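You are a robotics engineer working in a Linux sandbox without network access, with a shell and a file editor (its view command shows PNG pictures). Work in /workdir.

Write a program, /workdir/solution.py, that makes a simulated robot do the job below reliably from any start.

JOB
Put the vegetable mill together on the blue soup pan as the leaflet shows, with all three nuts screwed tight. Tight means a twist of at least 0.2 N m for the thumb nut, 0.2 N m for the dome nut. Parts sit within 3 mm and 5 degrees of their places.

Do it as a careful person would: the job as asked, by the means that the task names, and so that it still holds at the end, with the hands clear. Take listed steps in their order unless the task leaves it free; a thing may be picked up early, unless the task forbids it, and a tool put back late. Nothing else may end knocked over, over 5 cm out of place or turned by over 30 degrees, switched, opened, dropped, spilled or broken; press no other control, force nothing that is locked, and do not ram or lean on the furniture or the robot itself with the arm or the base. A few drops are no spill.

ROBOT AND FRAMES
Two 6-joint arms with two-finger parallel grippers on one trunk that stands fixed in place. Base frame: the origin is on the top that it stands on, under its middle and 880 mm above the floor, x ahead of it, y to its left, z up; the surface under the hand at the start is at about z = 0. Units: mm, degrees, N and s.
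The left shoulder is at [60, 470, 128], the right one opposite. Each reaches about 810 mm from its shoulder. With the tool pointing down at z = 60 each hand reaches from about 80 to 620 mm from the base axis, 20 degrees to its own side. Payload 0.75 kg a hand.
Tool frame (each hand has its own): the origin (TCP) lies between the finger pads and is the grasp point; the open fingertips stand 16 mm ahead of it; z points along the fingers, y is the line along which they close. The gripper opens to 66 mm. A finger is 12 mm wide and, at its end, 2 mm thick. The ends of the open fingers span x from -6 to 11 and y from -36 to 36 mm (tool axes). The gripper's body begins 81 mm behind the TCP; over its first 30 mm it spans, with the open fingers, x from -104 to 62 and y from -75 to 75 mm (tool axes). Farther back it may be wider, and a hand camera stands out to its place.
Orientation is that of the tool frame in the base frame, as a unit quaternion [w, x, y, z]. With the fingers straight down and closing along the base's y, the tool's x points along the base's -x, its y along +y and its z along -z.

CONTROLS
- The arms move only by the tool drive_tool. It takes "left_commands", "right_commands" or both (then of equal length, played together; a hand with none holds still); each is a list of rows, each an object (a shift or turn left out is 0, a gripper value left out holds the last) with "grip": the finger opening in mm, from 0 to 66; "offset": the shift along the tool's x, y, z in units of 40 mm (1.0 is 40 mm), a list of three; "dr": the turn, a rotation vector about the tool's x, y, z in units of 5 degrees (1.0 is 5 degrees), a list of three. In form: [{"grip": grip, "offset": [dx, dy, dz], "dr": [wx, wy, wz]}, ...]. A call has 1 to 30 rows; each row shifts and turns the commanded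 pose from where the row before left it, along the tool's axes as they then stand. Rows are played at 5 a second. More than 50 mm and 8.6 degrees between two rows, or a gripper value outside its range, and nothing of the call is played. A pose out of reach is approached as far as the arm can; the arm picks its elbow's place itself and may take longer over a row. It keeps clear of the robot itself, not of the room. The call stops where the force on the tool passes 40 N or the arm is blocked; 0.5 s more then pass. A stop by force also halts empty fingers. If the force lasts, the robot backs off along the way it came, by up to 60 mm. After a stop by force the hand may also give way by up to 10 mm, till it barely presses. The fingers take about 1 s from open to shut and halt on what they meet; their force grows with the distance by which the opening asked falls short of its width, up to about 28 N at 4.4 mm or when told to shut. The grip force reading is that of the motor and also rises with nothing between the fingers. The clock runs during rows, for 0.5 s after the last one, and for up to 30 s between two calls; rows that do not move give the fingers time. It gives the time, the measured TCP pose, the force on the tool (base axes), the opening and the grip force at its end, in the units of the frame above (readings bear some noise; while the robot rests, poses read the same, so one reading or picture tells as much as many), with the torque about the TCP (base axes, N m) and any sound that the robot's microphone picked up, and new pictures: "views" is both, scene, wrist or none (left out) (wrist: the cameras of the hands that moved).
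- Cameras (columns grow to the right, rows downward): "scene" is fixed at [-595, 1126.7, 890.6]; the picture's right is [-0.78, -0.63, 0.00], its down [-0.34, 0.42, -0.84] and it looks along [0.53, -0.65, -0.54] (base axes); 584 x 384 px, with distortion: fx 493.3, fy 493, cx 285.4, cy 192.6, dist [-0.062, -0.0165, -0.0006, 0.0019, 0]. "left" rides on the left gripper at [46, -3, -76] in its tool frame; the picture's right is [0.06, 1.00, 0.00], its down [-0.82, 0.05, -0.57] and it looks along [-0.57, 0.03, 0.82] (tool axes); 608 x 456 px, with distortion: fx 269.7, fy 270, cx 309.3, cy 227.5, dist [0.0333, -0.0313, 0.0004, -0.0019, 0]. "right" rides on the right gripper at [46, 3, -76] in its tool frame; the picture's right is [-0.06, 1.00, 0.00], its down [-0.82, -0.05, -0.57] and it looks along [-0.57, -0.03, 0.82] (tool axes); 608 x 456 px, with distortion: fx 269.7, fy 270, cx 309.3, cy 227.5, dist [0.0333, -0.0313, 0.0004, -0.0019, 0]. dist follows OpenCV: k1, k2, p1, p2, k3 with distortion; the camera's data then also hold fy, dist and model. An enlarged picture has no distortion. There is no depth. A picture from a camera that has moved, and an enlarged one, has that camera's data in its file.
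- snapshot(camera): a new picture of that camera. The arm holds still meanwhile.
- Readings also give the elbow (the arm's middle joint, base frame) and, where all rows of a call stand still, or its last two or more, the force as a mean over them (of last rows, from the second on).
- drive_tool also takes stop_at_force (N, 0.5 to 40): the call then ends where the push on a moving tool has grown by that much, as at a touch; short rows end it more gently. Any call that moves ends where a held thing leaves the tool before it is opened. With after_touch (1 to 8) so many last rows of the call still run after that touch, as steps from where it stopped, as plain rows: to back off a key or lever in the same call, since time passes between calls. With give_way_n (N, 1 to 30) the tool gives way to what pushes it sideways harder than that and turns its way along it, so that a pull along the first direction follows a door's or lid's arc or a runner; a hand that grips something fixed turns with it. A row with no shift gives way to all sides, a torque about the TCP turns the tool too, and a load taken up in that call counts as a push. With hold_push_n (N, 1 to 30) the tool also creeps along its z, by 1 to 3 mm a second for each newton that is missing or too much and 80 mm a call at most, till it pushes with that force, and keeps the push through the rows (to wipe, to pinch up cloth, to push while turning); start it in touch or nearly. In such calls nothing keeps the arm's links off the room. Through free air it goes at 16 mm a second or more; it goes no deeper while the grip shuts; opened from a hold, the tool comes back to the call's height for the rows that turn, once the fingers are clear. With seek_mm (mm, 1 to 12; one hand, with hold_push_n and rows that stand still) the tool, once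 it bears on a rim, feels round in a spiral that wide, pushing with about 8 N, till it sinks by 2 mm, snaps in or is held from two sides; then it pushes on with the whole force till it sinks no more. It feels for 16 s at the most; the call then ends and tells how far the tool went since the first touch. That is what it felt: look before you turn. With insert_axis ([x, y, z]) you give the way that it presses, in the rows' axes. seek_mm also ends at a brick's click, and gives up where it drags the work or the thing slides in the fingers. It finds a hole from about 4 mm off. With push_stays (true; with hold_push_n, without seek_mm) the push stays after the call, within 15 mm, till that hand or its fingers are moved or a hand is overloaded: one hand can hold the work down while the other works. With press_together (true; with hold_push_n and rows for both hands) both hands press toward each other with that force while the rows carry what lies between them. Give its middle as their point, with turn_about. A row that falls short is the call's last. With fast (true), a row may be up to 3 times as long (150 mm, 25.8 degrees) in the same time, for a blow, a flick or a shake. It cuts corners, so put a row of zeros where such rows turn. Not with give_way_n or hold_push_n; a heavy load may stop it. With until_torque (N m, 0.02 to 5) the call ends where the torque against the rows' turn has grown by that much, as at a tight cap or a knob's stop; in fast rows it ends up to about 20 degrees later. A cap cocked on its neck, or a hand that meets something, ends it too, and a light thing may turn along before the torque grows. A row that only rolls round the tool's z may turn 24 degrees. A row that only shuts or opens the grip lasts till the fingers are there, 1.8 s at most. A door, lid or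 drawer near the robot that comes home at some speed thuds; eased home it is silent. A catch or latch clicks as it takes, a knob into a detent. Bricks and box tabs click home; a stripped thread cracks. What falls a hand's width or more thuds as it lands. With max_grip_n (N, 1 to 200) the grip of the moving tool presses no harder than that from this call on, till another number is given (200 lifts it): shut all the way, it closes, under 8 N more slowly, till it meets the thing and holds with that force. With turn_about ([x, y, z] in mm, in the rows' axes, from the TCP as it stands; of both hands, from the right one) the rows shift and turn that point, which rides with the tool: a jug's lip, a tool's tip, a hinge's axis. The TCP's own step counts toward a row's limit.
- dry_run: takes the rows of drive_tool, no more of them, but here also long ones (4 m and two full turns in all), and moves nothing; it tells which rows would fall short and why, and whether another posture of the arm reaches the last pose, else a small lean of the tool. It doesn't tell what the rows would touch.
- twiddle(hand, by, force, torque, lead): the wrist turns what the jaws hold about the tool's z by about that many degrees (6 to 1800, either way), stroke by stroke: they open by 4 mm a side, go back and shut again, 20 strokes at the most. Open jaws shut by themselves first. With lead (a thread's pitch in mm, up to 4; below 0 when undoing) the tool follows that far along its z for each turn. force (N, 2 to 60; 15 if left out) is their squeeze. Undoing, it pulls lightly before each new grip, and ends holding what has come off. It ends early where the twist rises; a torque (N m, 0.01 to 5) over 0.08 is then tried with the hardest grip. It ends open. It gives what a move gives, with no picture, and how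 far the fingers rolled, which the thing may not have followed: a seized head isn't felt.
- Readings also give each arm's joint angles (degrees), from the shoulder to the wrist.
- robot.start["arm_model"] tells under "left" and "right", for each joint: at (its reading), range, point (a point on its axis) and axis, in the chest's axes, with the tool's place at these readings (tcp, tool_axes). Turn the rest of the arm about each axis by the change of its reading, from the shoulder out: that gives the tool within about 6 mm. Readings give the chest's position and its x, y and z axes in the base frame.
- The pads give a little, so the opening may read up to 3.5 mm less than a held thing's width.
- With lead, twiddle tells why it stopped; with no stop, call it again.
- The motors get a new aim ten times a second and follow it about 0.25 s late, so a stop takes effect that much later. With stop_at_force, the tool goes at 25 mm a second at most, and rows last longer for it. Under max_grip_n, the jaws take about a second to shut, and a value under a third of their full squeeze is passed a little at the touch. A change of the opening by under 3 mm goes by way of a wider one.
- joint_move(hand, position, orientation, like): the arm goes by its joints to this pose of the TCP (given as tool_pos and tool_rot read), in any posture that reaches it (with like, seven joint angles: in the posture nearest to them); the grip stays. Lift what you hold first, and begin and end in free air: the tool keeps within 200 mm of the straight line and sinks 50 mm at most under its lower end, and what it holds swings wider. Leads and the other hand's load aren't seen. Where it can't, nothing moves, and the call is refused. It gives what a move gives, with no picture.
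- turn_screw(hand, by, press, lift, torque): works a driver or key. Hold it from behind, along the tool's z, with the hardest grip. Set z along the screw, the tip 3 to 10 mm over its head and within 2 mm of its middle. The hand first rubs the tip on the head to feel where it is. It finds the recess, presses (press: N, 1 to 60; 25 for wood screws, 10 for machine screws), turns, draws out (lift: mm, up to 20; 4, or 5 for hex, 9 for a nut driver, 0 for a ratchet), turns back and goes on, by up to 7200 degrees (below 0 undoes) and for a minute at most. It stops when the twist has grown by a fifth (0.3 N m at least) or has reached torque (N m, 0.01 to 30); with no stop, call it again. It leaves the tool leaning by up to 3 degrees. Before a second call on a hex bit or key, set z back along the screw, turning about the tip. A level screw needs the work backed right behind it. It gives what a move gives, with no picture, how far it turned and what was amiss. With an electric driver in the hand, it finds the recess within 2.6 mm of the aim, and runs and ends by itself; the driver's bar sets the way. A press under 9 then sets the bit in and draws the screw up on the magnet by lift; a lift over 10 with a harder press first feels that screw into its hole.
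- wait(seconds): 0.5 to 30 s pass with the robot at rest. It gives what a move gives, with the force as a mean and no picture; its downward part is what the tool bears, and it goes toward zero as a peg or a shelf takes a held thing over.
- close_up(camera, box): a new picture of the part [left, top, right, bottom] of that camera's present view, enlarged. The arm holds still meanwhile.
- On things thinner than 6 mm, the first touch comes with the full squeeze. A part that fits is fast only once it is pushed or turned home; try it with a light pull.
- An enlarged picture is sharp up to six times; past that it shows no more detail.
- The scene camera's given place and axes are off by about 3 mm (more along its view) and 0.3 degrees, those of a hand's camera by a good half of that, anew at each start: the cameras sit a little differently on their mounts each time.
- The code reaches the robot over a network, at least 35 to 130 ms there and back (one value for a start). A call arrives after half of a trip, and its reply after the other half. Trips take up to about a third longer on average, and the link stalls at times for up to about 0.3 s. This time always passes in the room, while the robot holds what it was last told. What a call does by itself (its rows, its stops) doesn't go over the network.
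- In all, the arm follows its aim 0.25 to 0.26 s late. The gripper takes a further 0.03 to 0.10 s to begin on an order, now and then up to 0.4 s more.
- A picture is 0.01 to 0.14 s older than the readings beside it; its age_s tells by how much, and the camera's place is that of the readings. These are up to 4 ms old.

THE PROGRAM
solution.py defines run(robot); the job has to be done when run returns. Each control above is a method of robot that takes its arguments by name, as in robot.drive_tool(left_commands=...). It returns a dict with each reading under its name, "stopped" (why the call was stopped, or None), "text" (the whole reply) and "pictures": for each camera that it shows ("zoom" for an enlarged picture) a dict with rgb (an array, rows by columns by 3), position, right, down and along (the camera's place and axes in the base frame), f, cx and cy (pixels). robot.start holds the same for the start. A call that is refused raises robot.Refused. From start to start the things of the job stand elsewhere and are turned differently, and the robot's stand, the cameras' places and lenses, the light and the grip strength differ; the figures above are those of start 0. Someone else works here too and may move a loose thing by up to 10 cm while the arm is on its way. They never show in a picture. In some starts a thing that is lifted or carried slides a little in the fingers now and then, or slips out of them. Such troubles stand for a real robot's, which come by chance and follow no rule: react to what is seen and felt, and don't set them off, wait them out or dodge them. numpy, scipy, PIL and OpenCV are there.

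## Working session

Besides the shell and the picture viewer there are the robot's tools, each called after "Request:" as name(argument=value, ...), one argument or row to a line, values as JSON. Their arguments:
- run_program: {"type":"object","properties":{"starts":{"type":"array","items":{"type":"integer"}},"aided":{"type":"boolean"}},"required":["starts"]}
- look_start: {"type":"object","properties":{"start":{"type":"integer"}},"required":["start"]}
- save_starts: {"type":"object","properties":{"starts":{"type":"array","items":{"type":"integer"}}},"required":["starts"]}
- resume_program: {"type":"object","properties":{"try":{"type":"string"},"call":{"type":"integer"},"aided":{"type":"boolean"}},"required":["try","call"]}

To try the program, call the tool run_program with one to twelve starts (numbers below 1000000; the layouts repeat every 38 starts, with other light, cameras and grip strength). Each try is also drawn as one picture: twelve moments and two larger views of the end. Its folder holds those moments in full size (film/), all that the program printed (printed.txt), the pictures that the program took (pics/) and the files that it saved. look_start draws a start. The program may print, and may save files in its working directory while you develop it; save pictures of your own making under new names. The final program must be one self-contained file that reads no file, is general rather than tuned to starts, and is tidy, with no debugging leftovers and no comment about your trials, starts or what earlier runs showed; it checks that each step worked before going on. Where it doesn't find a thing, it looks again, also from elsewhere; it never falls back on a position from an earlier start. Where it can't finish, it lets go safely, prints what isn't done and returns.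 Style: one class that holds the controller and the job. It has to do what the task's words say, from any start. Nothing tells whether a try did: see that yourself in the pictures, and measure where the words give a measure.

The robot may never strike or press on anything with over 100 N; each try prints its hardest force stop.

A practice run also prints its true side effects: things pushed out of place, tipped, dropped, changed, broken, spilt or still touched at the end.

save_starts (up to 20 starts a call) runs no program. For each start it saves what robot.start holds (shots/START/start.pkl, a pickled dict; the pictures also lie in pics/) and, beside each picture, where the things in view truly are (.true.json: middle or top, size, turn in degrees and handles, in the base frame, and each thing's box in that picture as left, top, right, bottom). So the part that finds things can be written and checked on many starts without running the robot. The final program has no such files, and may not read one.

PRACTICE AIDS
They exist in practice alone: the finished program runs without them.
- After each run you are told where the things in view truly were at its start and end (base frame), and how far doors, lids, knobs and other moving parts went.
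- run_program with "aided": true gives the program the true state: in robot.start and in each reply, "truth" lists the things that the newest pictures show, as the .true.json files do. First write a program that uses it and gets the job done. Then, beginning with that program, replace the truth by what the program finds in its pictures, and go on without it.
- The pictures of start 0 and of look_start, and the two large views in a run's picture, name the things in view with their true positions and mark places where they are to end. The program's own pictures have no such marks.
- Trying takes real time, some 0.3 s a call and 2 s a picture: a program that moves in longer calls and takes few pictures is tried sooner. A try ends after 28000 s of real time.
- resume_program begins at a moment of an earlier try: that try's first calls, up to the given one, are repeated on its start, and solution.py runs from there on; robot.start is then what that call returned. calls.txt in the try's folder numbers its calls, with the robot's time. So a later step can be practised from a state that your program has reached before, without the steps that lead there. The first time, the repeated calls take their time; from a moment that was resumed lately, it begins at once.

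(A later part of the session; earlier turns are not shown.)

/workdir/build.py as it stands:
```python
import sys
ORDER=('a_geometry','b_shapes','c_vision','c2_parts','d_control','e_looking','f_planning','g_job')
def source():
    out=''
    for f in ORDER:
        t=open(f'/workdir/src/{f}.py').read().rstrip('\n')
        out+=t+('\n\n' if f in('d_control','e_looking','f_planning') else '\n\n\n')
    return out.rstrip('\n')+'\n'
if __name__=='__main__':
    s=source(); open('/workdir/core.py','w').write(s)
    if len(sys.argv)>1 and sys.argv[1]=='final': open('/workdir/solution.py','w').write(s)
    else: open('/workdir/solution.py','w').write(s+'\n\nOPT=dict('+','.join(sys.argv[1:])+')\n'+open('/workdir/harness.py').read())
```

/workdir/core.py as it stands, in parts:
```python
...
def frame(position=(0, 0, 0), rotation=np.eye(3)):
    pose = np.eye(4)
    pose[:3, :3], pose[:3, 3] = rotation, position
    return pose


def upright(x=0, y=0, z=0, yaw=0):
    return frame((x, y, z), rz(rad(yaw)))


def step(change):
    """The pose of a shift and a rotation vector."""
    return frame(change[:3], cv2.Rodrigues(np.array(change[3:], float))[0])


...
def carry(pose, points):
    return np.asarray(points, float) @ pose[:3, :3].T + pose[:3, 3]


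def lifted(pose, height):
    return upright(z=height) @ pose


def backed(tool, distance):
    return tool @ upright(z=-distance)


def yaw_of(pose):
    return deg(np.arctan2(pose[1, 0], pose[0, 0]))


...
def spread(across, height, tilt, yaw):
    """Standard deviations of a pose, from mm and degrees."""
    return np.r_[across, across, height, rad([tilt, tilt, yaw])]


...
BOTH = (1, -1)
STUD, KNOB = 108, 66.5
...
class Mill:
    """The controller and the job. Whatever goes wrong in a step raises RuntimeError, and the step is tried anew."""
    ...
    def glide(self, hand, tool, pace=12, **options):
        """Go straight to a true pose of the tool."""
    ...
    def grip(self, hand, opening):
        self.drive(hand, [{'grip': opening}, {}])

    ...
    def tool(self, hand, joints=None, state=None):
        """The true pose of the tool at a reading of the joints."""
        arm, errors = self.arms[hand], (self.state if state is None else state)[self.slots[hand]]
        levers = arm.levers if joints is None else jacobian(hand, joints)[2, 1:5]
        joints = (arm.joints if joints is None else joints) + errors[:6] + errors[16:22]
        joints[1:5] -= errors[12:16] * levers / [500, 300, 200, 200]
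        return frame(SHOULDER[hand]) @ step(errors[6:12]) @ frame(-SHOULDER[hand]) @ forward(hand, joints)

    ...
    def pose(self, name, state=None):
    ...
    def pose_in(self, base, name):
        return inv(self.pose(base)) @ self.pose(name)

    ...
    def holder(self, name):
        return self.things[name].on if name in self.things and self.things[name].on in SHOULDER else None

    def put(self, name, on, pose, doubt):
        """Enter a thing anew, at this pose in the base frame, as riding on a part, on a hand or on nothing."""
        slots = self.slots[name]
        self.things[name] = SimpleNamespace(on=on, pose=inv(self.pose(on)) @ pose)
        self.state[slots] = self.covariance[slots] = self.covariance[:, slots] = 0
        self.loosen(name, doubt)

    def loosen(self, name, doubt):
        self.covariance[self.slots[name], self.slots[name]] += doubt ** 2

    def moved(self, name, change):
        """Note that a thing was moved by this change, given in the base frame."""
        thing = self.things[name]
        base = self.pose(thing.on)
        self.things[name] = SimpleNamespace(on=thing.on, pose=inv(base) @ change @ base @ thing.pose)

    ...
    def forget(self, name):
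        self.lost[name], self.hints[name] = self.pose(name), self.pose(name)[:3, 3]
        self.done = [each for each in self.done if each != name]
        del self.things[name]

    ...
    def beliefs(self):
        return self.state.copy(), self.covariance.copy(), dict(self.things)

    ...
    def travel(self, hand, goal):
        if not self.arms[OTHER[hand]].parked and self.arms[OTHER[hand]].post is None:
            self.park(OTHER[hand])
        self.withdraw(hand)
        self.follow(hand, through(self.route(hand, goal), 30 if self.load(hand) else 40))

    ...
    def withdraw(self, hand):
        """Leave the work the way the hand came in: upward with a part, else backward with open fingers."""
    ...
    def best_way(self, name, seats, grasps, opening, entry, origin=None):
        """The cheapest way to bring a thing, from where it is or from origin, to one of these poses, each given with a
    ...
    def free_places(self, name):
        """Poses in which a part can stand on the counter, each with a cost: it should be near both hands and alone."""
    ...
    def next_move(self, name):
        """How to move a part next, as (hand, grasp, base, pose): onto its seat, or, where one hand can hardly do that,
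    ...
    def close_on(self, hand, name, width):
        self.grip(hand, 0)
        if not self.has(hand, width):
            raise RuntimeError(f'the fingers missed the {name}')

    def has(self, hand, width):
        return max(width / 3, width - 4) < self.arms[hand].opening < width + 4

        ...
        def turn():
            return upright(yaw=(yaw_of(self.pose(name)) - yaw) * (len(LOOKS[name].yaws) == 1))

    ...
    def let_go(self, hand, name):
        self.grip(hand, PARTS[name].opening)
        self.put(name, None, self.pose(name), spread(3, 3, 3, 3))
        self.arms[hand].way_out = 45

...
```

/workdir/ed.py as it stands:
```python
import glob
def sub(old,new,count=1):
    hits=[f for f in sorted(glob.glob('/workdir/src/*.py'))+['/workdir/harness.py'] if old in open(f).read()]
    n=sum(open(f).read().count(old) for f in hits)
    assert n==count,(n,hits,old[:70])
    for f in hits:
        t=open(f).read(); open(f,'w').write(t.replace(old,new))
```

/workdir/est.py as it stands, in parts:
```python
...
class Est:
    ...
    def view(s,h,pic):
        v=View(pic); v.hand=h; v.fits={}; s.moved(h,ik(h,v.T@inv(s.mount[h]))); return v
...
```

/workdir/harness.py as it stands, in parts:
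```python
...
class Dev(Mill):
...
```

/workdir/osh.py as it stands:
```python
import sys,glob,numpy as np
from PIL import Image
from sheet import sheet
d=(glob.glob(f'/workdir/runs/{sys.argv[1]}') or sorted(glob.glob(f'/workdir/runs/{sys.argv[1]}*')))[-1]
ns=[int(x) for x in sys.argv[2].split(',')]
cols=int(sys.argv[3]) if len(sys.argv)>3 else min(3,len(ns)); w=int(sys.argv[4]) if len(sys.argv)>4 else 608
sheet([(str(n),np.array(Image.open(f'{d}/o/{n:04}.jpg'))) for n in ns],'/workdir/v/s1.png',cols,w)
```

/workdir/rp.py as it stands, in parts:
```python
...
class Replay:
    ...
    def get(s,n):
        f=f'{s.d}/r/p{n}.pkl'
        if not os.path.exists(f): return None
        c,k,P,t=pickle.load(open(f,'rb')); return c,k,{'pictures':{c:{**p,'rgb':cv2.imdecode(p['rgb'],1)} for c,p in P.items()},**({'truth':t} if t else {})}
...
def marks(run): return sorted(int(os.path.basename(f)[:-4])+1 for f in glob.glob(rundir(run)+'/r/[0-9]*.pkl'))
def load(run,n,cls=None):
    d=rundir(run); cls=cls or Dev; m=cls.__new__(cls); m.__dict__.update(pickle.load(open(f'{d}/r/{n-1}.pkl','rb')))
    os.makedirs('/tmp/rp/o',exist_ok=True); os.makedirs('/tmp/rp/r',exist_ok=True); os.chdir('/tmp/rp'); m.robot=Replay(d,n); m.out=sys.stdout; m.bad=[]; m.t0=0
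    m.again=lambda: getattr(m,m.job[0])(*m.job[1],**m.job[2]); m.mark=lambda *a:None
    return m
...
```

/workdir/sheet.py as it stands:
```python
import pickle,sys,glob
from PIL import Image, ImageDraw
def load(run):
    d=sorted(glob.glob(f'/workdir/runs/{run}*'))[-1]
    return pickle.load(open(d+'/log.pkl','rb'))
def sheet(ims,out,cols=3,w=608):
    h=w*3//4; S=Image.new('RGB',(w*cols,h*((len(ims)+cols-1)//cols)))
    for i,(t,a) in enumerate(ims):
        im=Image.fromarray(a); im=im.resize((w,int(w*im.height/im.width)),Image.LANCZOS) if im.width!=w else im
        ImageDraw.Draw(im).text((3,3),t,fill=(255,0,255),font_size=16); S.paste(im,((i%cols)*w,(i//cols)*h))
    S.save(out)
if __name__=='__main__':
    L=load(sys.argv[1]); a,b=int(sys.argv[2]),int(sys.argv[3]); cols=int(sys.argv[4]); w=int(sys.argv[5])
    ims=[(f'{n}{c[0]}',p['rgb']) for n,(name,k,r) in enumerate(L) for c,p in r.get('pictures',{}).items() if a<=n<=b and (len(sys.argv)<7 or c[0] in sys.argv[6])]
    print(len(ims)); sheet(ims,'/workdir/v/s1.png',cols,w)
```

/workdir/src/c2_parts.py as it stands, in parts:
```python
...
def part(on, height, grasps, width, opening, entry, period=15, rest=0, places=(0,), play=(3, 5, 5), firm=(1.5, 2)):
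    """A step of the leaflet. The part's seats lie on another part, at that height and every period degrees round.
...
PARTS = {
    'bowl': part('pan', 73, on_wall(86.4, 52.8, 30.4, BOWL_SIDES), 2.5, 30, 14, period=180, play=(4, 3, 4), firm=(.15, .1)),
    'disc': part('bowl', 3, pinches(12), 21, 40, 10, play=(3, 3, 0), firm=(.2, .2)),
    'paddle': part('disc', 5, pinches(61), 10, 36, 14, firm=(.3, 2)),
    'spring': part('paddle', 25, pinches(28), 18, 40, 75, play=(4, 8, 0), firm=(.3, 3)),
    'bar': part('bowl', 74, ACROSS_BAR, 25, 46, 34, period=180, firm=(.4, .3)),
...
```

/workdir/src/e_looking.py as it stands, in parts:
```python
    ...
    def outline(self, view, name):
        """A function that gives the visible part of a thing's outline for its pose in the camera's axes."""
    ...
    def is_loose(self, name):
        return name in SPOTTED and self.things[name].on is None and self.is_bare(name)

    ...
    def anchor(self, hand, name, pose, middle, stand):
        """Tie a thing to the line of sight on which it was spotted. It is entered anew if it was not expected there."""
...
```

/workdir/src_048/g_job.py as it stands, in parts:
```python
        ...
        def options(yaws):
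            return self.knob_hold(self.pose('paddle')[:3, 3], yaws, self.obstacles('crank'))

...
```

```bash
cd /workdir; cat > /tmp/e52.py <<'E'
from ed import sub
sub('''        self.close_on(hand, name, part.width)
        self.arms[hand].taken_from = self.pose(name)
''','''        self.grip(hand, 0)
        if name == 'bar' and self.has(hand, BAR_EDGE):
            self.lay_flat(hand)
        self.close_on(hand, name, part.width)
        self.arms[hand].taken_from = self.pose(name)
''')
sub('''    def touched(self, *names):''','''    def lay_flat(self, hand):
        """The bar has come to stand on its edge between the fingers: tip it over on a free place."""
        self.put('bar', hand, self.pose('bar'), spread(2, 2, 2, 2))
        self.withdraw(hand)
        places = [(cost, lifted(place, 12) @ step([0, 0, 0, side * rad(30), 0, 0]))
                  for cost, place in self.free_places('bar') for side in BOTH]
        cost, _, grasp, place = self.best_way('bar', places, (), PARTS['bar'].opening, 10)
        if cost < np.inf:
            self.travel(hand, lifted(place @ grasp, 45))
            self.glide(hand, place @ grasp)
        self.let_go(hand, 'bar')
        self.forget('bar')
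        raise RuntimeError('the bar stood on its edge')

    def touched(self, *names):''')
sub("STUD, KNOB = 108, 66.5","STUD, KNOB, BAR_EDGE = 108, 66.5, 8")
sub('''        self.grip(hand, 0)
        if name == 'bar' and self.has(hand, BAR_EDGE):
            self.lay_flat(hand)
        self.close_on(hand, name, part.width)
''','''        self.close_on(hand, name, part.width, *[BAR_EDGE] * (name == 'bar'))
        if not self.has(hand, part.width):
            self.lay_flat(hand)
''')
sub('''    def close_on(self, hand, name, width):
        self.grip(hand, 0)
        if not self.has(hand, width):''','''    def close_on(self, hand, name, *widths):
        self.grip(hand, 0)
        if not any(self.has(hand, width) for width in widths):''')
sub('''    def close_on(s,hand,name,width):
        try: Mill.close_on(s,hand,name,width)''','''    def close_on(s,hand,name,*w):
        try: Mill.close_on(s,hand,name,*w)''')
E
PYTHONPATH=. python3 /tmp/e52.py; python3 build.py bad=7 last=6 stay=1 "ck='runs/050_start180/ck/368.pkl'"; cat > /tmp/d7.py <<'E'
import sys; sys.path.insert(0,'/workdir')
from rp import *
for f in ('050_start155/ck/289','050_start180/ck/368'):
    m=Dev.__new__(Dev); m.__dict__.update(pickle.load(open(f'/workdir/runs/{f}.pkl','rb'))); m.out=sys.stdout; m.setbacks=0
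    t=time.time(); h,g,b,s=m.next_move('bar'); print(h,b,g[:3,3],time.time()-t,m.first)
E
python3 /tmp/d7.py | grep -v "^[0-9]* *way"
```

```text
left bowl [-2.56706286e+01 -2.85265724e-16  1.53599991e+01] 0.7597060203552246 5
right None [-28.   0.  14.] 1.2471141815185547 5
```

Request:
resume_program(
  try="050_start180",
  call=368,
  aided=true,
)

```text
start 180: the program ran to its end; ended at 757 s after 116 calls; force stops 0; side effects: none; picture: runs/051_start180/film.png
truly, at the start (base frame, mm): enamel soup pan middle [373.0, 122.0, 43.0], turned -88.0 degrees; mill bowl middle [316.0, 447.0, 47.0], turned -174.0 degrees; sieve disc middle [169.0, -43.0, 14.0], turned 106.0 degrees; mill paddle middle [432.0, -80.0, 62.0], turned 90.0 degrees; mill spring middle [475.0, -238.0, 29.0], turned 90.0 degrees; cross bar middle [360.0, -183.0, 25.0], turned 0.0 degrees; mill crank middle [267.0, -238.0, 34.0], turned -180.0 degrees; thumb nut middle [323.0, -57.0, 17.0], turned -148.0 degrees; thumb nut middle [279.0, -107.0, 17.0], turned -121.0 degrees; dome nut middle [161.0, -198.0, 10.0], turned -93.0 degrees; mill parts board middle [360.0, -138.0, 13.0], turned -90.0 degrees; vegetable mill leaflet middle [335.0, -515.0, 133.0], turned -97.0 degrees; switch middle [552.0, -332.0, 22.0], turned to -7.0 degrees (shut -7.0, open 7.0); switch middle [614.0, 142.0, 20.0], turned to -7.0 degrees (shut -7.0, open 7.0); lid middle [669.0, -320.0, 120.0], turned to -0.0 degrees (shut 0.0, open 88.0); reamer middle [670.0, -60.0, 171.0], turned to 0.0 degrees (shut 0.0, open 90.0)
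truly, at the end (base frame, mm): enamel soup pan middle [350.0, 159.0, 43.0], turned -87.0 degrees; mill bowl middle [306.0, 155.0, 120.0], turned -85.0 degrees; sieve disc middle [349.0, 160.0, 85.0], turned 150.0 degrees; mill paddle middle [348.0, 159.0, 131.0], turned -102.0 degrees; mill spring middle [348.0, 160.0, 126.0], turned -152.0 degrees; cross bar middle [285.0, -125.0, 22.0], turned 22.0 degrees; mill crank middle [266.0, -238.0, 34.0], turned 180.0 degrees; thumb nut middle [323.0, -57.0, 17.0], turned -148.0 degrees; thumb nut middle [279.0, -107.0, 17.0], turned -121.0 degrees; dome nut middle [161.0, -198.0, 10.0], turned -93.0 degrees; mill parts board middle [360.0, -138.0, 13.0], turned -90.0 degrees; third upper bench drawer from the left middle [163.0, -67.0, -126.0], slid to 0.0 (shut 0.0, open 405.0); third lower bench drawer from the left middle [162.0, -67.0, -261.0], slid to -0.0 (shut 0.0, open 405.0); vegetable mill leaflet middle [335.0, -515.0, 133.0], turned -97.0 degrees; citrus press middle [641.0, -60.0, 108.0], turned -90.0 degrees; reamer middle [670.0, -60.0, 171.0], turned to 0.0 degrees (shut 0.0, open 90.0)
truly, parts that move: switch turns from -7 (shut) to 7 (open) degrees: -7 at the start, -7 to -7 on the way, -7 at the end; switch turns from -7 (shut) to 7 (open) degrees: -7 at the start, -7 to -7 on the way, -7 at the end; lid turns from 0 (shut) to 88 (open) degrees: -0 at the start, -0 to -0 on the way, -0 at the end; reamer turns from 0 (shut) to 90 (open) degrees: 0 at the start, 0 to 0 on the way, 0 at the end; switch turns from -7 (shut) to 7 (open) degrees: -7 at the start, -7 to -7 on the way, -7 at the end; arm turns from 80 (shut) to 0 (open) degrees: 79.9 at the start, 79.9 to 79.9 on the way, 79.9 at the end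; lever turns from 0 (shut) to 85 (open) degrees: 0.1 at the start, 0.1 to 0.1 on the way, 0.1 at the end; second upper bench drawer from the left slides from 0 (shut) to 405 (open) mm: 0 at the start, 0 to 0 on the way, 0 at the end
Setback: the bar is not where it was.
Setback: the bar is not where it was.
Setback: the bar is not where it was.
Setback: the bar is not where it was.
Setback: the bar is not where it was.
Setback: the bar is not where it was.
Setback: the bar has moved.
```

```bash
cd /workdir; cat > /tmp/e53.py <<'E'
from ed import sub
sub('''        before, best, close_up = self.beliefs(), (0, None), None
        for score, pose in options[:3]:
''','''        before, best, close_up = self.beliefs(), (0, None), None
        rolls = (0, 50, -50, 90) if name == 'bar' and name in self.lost else [0]
        for (_, pose), roll in product(options[:3], rolls):
''')
sub('''            self.anchor(hand, name, pose, middle, floor == 5)
''','''            self.anchor(hand, name, pose, middle, floor == 5)
            if roll:
                pivot = self.pose(name) @ frame(middle)
                self.moved(name, pivot @ frame((0, 0, 0), rx(rad(roll))) @ inv(pivot))
                self.loosen(name, np.r_[0, 2, 2, rad([12, 0, 0])])
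''')
sub('''        """Search a view for a thing by its colours and prove it by its outline."""''',
'''        """Search a view for a thing by its colours and prove it by its outline. A fallen bar may lean on its edge."""''')
sub('''def ry(angle):''','''def rx(angle):
    c, s = np.cos(angle), np.sin(angle)
    return np.array([[1, 0, 0], [0, c, -s], [0, s, c]])


def ry(angle):''')
sub('''    def best_way(self, name,''','''    def stance(self, name):
        """The pose that grasps refer to: a thing's own, but for one on its edge that in which it would lie flat."""
        pose = self.pose(name)
        return pose if pose[2, 2] > .85 else upright(*carry(pose, (0, 0, 4)) - (0, 0, 8), yaw_of(pose))

    def best_way(self, name,''')
sub("origin = self.pose(name) if origin is None else origin","origin = self.stance(name) if origin is None else origin")
sub("return self.pose(name) @ inv(turn()) @ grasp","return self.stance(name) @ inv(turn()) @ grasp")
sub('''        self.arms[hand].taken_from = self.pose(name)
        self.arms[hand].hold = self.pose_in(hand, name)
        self.put(name, hand, self.pose(name), spread(1 + lever / 40, 1 + lever / 40, 2, 2))
''','''        self.put(name, hand, self.stance(name), spread(1 + lever / 40, 1 + lever / 40, 2, 2))
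        self.arms[hand].taken_from, self.arms[hand].hold = self.pose(name), self.pose_in(hand, name)
''')
sub('''        self.put('bar', hand, self.pose('bar'), spread(2, 2, 2, 2))
        self.withdraw(hand)
        places = [(cost, lifted(place, 12) @ step([0, 0, 0, side * rad(30), 0, 0]))
                  for cost, place in self.free_places('bar') for side in BOTH]
''','''        tip = frame((0, 0, 12), rx(np.copysign(rad(30), -self.pose('bar')[2, 1])))
        self.put('bar', hand, self.stance('bar'), spread(2, 2, 2, 2))
        self.withdraw(hand)
        places = [(cost, place @ tip) for cost, place in self.free_places('bar')]
''')
E
PYTHONPATH=. python3 /tmp/e53.py; cat > /tmp/d8.py <<'E'
import sys; sys.path.insert(0,'/workdir')
from rp import *
for run,ns in (('050_start180',(331,334,345,365,368)),('050_start155',(289,)),('050_start177',[n for n in marks('050_start177') if 266<n<275][:2])):
  for n in ns:
    m=load(run,n); m.again()
    if 'bar' in m.things: P=m.pose('bar'); print('   ->',carry(P,(0,0,4)).round(1),'roll %.0f pitch %.1f'%(deg(np.arctan2(P[2,1],P[2,2])),deg(np.arcsin(P[2,0]))))
E
python3 /tmp/d8.py
```

```text
331   survey 331 r pan:80 boar:74 leaf:72 cran:76 dome:73 nut1:66 nut2:78 bar:12
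334   survey 334 r bowl:72 boar:86 cran:72 dome:76 nut1:76 nut2:79 bar:20
345   survey 345 r bowl:69 boar:61 cran:81 dome:76 nut1:63 bar:14
365   survey 365 r boar:65 dome:75 nut1:64 nut2:82 *bar:98
365      cmp bar est-true (-2.4 2.5 10.2) yaw 0 tilt 56.4/56 true (285 -125 9) 22.0
   -> [ 283.9 -125.6   21.4] roll 56 pitch -0.5
368   survey 368 r pan:69 boar:74 cran:70 dome:76 nut2:84 *bar:108
368      cmp bar est-true (-2.3 1.8 7.8) yaw 1 tilt 29.7/56 true (285 -125 9) 22.0
   -> [ 283.5 -125.    20.2] roll 30 pitch -1.3
289   survey 289 l boar:70 cran:65 dome:73 nut1:73 nut2:84 *bar:122
289      cmp bar est-true (-6.4 -1.3 1.7) yaw -1 tilt 1.0/0 true (353 -34 9) -9.0
   -> [346.6 -35.2  14.7] roll 1 pitch -0.1
271   survey 270 l bowl:77 boar:57 padd:64 spri:59 nut1:69 nut2:71 bar:0
271   survey 271 l cran:0
275   survey 274 l boar:57 leaf:90 dome:66 nut1:68 *bar:90 *cran:87
275   survey 275 l *cran:0
275      cmp bar est-true (-1.3 -1.5 8.3) yaw 1 tilt 4.2/4 true (298 46 9) 23.0
275      cmp crank est-true (-0.2 -1.6 0.1) yaw 1 tilt 0.8/0 true (250 -38 9) -180.0
   -> [296.9  44.6  21.3] roll 0 pitch -4.1
```

```bash
cd /workdir; python3 - <<'E'
from ed import sub
sub("pose[2, 2] > .85","pose[2, 2] > .92")
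E
cat > /tmp/d8.py <<'E'
import sys; sys.path.insert(0,'/workdir')
from rp import *
run='051_start180'
for n in marks(run):
    m=load(run,n)
    if m.job[0]!='look': continue
    m.out=open('/dev/null','w'); r=m.again()
    if 'bar' in m.things: P=m.pose('bar'); print(n,r,'%.2f'%m.arms[m.job[1][0]].view.fits.get('bar',-1),'   ->',carry(P,(0,0,4)).round(1),'roll %.0f pitch %.1f'%(deg(np.arctan2(P[2,1],P[2,2])),deg(np.arcsin(P[2,0]))))
E
python3 /tmp/d8.py
```

```text
371 ['bar'] 0.72    -> [ 284.4 -127.1   19.1] roll -1 pitch -2.5
392 ['bar'] 0.66    -> [ 284.6 -129.7   18.1] roll -5 pitch -3.5
398 ['bar'] 0.68    -> [ 283.2 -128.5   19.8] roll -1 pitch 1.3
435 ['bar'] 0.65    -> [ 285.2 -128.3   22.7] roll -2 pitch -1.4
444 [] 0.53    -> [ 273.2 -127.3   17.5] roll -0 pitch 3.1
446 ['bar'] 0.43    -> [ 273.2 -127.3   17.5] roll -0 pitch 3.1
474 ['bar'] 0.63    -> [ 284.  -126.5   19.1] roll 2 pitch -1.6
480 [] 0.53    -> [ 285.  -126.6   14.4] roll 4 pitch -0.8
482 [] 0.69    -> [ 292.6 -119.7   -1.3] roll 5 pitch -0.5
```

```bash
cd /workdir; python3 rp.py 051_start180 371,398 v | grep "bar" | cut -c1-150 | head -50; python3 osh.py 051_start180 371,392,398,444,480,482
```

```text
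      fit bar 0.40 sd (1.0 1.2 1.8 1.2 0.6 0.3) moved (0.0 0.0 0.0 0.0 0.0 0.0)
      fit bar 0.40 sd (2.2 2.3 2.4 2.3 2.1 3.0) moved (0.0 0.0 0.0 0.0 0.0 0.0)
      fit bar 0.40 sd (6.1 6.1 4.9 6.1 6.0 9.0) moved (0.0 0.0 0.0 0.0 0.0 0.0)
      fit bar 0.00 sd (8.9 4.9 9.9 2.0 2.0 4.0) moved (0.0 0.0 0.0 0.0 0.0 0.0)
      agree bar 0.05
      fit bar 0.59 sd (8.9 5.3 10.1 12.2 2.0 4.0) moved (3.1 1.9 7.6 3.6 -1.5 -0.9)
      agree bar 0.06
      fit bar 0.52 sd (8.9 5.3 10.1 12.2 2.0 4.0) moved (-4.5 6.2 9.3 -5.0 1.0 -1.5)
      agree bar -0.41
      fit bar 0.72 sd (8.9 5.3 10.1 12.2 2.0 4.0) moved (8.9 -6.2 -9.0 30.5 -1.9 -0.4)
      agree bar 0.00
371   look 371 r boar:84 cran:74 nut1:68 *bar:72 nut2:84
371      cmp bar est-true (-0.8 -2.2 6.1) yaw 1 tilt 2.7/56 true (285 -125 9) 22.0
['bar']
      fit bar 0.41 sd (0.9 0.9 1.8 1.4 0.7 0.2) moved (0.0 0.0 0.0 0.0 0.0 0.0)
      fit bar 0.42 sd (2.2 2.2 2.4 2.4 2.1 3.0) moved (0.0 0.0 0.0 0.0 0.0 0.0)
      fit bar 0.39 sd (6.1 6.1 4.9 6.2 6.0 9.0) moved (0.0 0.0 0.0 0.0 0.0 0.0)
      fit bar 0.00 sd (9.9 4.9 9.9 2.0 2.0 4.0) moved (0.0 0.0 0.0 0.0 0.0 0.0)
      agree bar 0.04
      fit bar 0.55 sd (9.9 5.3 10.1 12.2 2.0 4.0) moved (1.7 1.3 4.4 4.2 -0.0 -2.7)
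      agree bar 0.06
      fit bar 0.53 sd (9.9 5.3 10.1 12.2 2.0 4.0) moved (-3.6 8.6 9.4 -5.8 0.9 -1.7)
      agree bar -0.41
      fit bar 0.68 sd (9.9 5.3 10.1 12.2 2.0 4.0) moved (2.9 -4.4 -4.6 1.5 -2.0 2.8)
      agree bar 0.07
398   look 398 r boar:74 cran:73 nut1:68 *bar:68 nut2:86
398      cmp bar est-true (-1.7 -3.5 6.8) yaw 0 tilt 1.8/56 true (285 -125 9) 22.0
['bar']
```

View /workdir/v/s1.png

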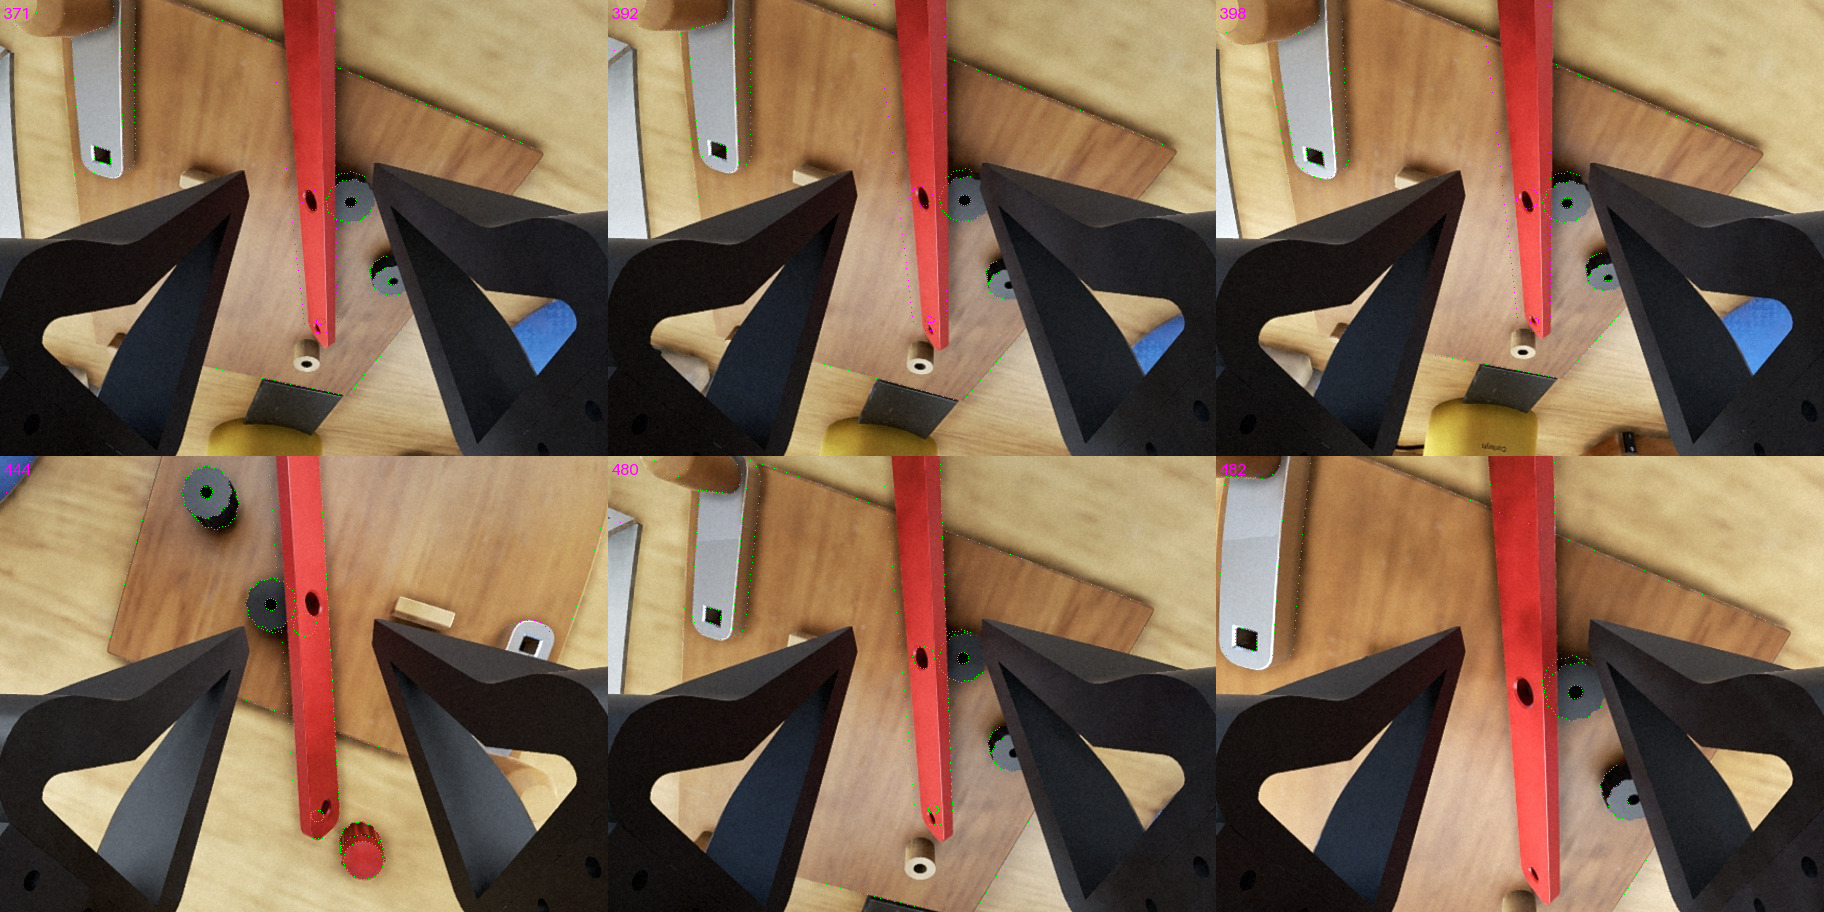

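```bash
cd /workdir; cat > /tmp/e54.py <<'E'
from ed import sub
sub('''                pivot = self.pose(name) @ frame(middle)
                self.moved(name, pivot @ frame((0, 0, 0), rx(rad(roll))) @ inv(pivot))
''','''                self.swung(name, roll)
''')
sub('''                pads = backed(self.tool(hand), -9)
                self.moved(name, pads @ frame((0, 0, 0), ry(rad(swing))) @ inv(pads))
''','''                self.swung(name, swing)
''')
sub('''        swings = (10, -10, 20, -20, 32, -32) if hand and name != 'spring' else ()
''','''        swings = (10, -10, 20, -20, 32, -32) if hand and name != 'spring' else ()
        if self.may_lean(name):
            swings = (10, -10, 25, -25, 40, -40, 55, -55)
''')
sub("rolls = (0, 50, -50, 90) if name == 'bar' and name in self.lost else [0]","rolls = (0, 50, -50, 90) if self.may_lean(name) else [0]")
sub('''"""Search a view for a thing by its colours and prove it by its outline. A fallen bar may lean on its edge."""''','''"""Search a view for a thing by its colours and prove it by its outline."""''')
sub('''    def is_fixed(self, name):''','''    def may_lean(self, name):
        """The bar, once it has fallen, may lean on something or stand on its edge."""
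        return name == 'bar' and name in self.lost and (name not in self.things or self.is_loose(name))

    def is_fixed(self, name):''')
sub('''    def forget(self, name):''','''    def swung(self, name, angle):
        """Note that a held part has swung round the line between the pads, or a loose bar round its length."""
        hand = self.holder(name)
        pivot = backed(self.tool(hand), -9) if hand else self.pose(name) @ upright(z=4, yaw=90)
        self.moved(name, pivot @ frame((0, 0, 0), ry(rad(angle))) @ inv(pivot))

    def forget(self, name):''')
sub('''def rx(angle):
    c, s = np.cos(angle), np.sin(angle)
    return np.array([[1, 0, 0], [0, c, -s], [0, s, c]])


''','')
sub("tip = frame((0, 0, 12), rx(np.copysign(rad(30), -self.pose('bar')[2, 1])))","tip = step([0, 0, 12, np.copysign(rad(30), -self.pose('bar')[2, 1]), 0, 0])")
E
PYTHONPATH=. python3 /tmp/e54.py; python3 /tmp/d8.py; python3 rp.py 050_start180 365,368; python3 rp.py 050_start155 289
```

```text
371 [] 0.60    -> [ 287.1 -122.1   16.4] roll 34 pitch -0.2
392 [] 0.79    -> [ 284.1 -125.7   20.2] roll 54 pitch 0.4
398 [] 0.61    -> [ 286.2 -122.3   17.5] roll 35 pitch 0.3
435 [] 0.80    -> [ 283.8 -125.7   23.3] roll 55 pitch 0.4
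444 [] 0.72    -> [ 282.9 -125.9   21.7] roll 54 pitch -0.3
446 [] 0.61    -> [ 274.  -129.5   22.8] roll 55 pitch 0.0
474 [] 0.76    -> [ 283.8 -125.5   20.2] roll 54 pitch 0.7
480 [] 0.76    -> [ 283.7 -125.7   20.5] roll 54 pitch 0.9
482 [] 0.69    -> [ 292.6 -119.7   -1.3] roll 5 pitch -0.5
365   survey 365 r boar:65 dome:75 nut1:64 nut2:82 *bar:100
365      cmp bar est-true (-2.2 2.2 10.3) yaw 0 tilt 54.9/56 true (285 -125 9) 22.0
None
368   survey 368 r pan:69 boar:74 cran:70 dome:76 nut2:84 *bar:108
368      cmp bar est-true (-2.3 1.8 7.8) yaw 1 tilt 29.2/56 true (285 -125 9) 22.0
None
289   survey 289 l boar:70 cran:65 dome:73 nut1:73 nut2:84 *bar:122
289      cmp bar est-true (-6.4 -1.3 1.7) yaw -1 tilt 1.0/0 true (353 -34 9) -9.0
None
```

```bash
cd /workdir; python3 build.py bad=4 last=6 stay=1 "ck='runs/050_start180/ck/368.pkl'"; python3 -m pyflakes core.py 2>&1 | head; awk 'length>125{print FILENAME": "FNR": "length}' src/*.py
```

```text
python3.13: No module named pyflakes
src/b_shapes.py: 142: 127
src/b_shapes.py: 150: 133
src/e_looking.py: 82: 126
src/f_planning.py: 211: 126
src/g_job.py: 271: 128
```

Request:
resume_program(
  try="050_start180",
  call=368,
  aided=true,
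)

```text
start 180: the program ran to its end; ended at 631 s after 119 calls; force stops 0; side effects: none; picture: runs/052_start180/film.png
truly, at the start (base frame, mm): enamel soup pan middle [373.0, 122.0, 43.0], turned -88.0 degrees; mill bowl middle [316.0, 447.0, 47.0], turned -174.0 degrees; sieve disc middle [169.0, -43.0, 14.0], turned 106.0 degrees; mill paddle middle [432.0, -80.0, 62.0], turned 90.0 degrees; mill spring middle [475.0, -238.0, 29.0], turned 90.0 degrees; cross bar middle [360.0, -183.0, 25.0], turned 0.0 degrees; mill crank middle [267.0, -238.0, 34.0], turned -180.0 degrees; thumb nut middle [323.0, -57.0, 17.0], turned -148.0 degrees; thumb nut middle [279.0, -107.0, 17.0], turned -121.0 degrees; dome nut middle [161.0, -198.0, 10.0], turned -93.0 degrees; mill parts board middle [360.0, -138.0, 13.0], turned -90.0 degrees; vegetable mill leaflet middle [335.0, -515.0, 133.0], turned -97.0 degrees; switch middle [552.0, -332.0, 22.0], turned to -7.0 degrees (shut -7.0, open 7.0); switch middle [614.0, 142.0, 20.0], turned to -7.0 degrees (shut -7.0, open 7.0); lid middle [669.0, -320.0, 120.0], turned to -0.0 degrees (shut 0.0, open 88.0); reamer middle [670.0, -60.0, 171.0], turned to 0.0 degrees (shut 0.0, open 90.0)
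truly, at the end (base frame, mm): enamel soup pan middle [350.0, 159.0, 43.0], turned -87.0 degrees; mill bowl middle [306.0, 154.0, 120.0], turned -84.0 degrees; sieve disc middle [348.0, 158.0, 85.0], turned 151.0 degrees; mill paddle middle [348.0, 158.0, 131.0], turned -101.0 degrees; mill spring middle [348.0, 158.0, 126.0], turned -151.0 degrees; cross bar middle [349.0, 158.0, 151.0], turned -84.0 degrees; mill crank middle [266.0, -238.0, 34.0], turned 180.0 degrees; thumb nut middle [323.0, -57.0, 17.0], turned -148.0 degrees; thumb nut middle [278.0, -106.0, 17.0], turned -120.0 degrees; dome nut middle [161.0, -198.0, 10.0], turned -93.0 degrees; vegetable mill leaflet middle [335.0, -515.0, 133.0], turned -97.0 degrees; switch middle [614.0, 142.0, 20.0], turned to -7.0 degrees (shut -7.0, open 7.0); mill parts board middle [360.0, -138.0, 13.0], turned -90.0 degrees; raclette pan middle [644.0, 214.0, 47.0], turned -90.0 degrees; reamer middle [670.0, -60.0, 171.0], turned to 0.0 degrees (shut 0.0, open 90.0); raclette grill middle [690.0, 270.0, 59.0], turned -90.0 degrees
truly, parts that move: switch turns from -7 (shut) to 7 (open) degrees: -7 at the start, -7 to -7 on the way, -7 at the end; switch turns from -7 (shut) to 7 (open) degrees: -7 at the start, -7 to -7 on the way, -7 at the end; lid turns from 0 (shut) to 88 (open) degrees: -0 at the start, -0 to -0 on the way, -0 at the end; reamer turns from 0 (shut) to 90 (open) degrees: 0 at the start, 0 to 0 on the way, 0 at the end; arm turns from 80 (shut) to 0 (open) degrees: 79.9 at the start, 79.9 to 79.9 on the way, 79.9 at the end; third upper bench drawer from the left slides from 0 (shut) to 405 (open) mm: 0 at the start, 0 to 0 on the way, 0 at the end; third lower bench drawer from the left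 slides from 0 (shut) to 405 (open) mm: -0 at the start, -0 to -0 on the way, -0 at the end; lever turns from 0 (shut) to 85 (open) degrees: 0.1 at the start, 0.1 to 0.1 on the way, 0.1 at the end
Setback: the bar stood on its edge.
```

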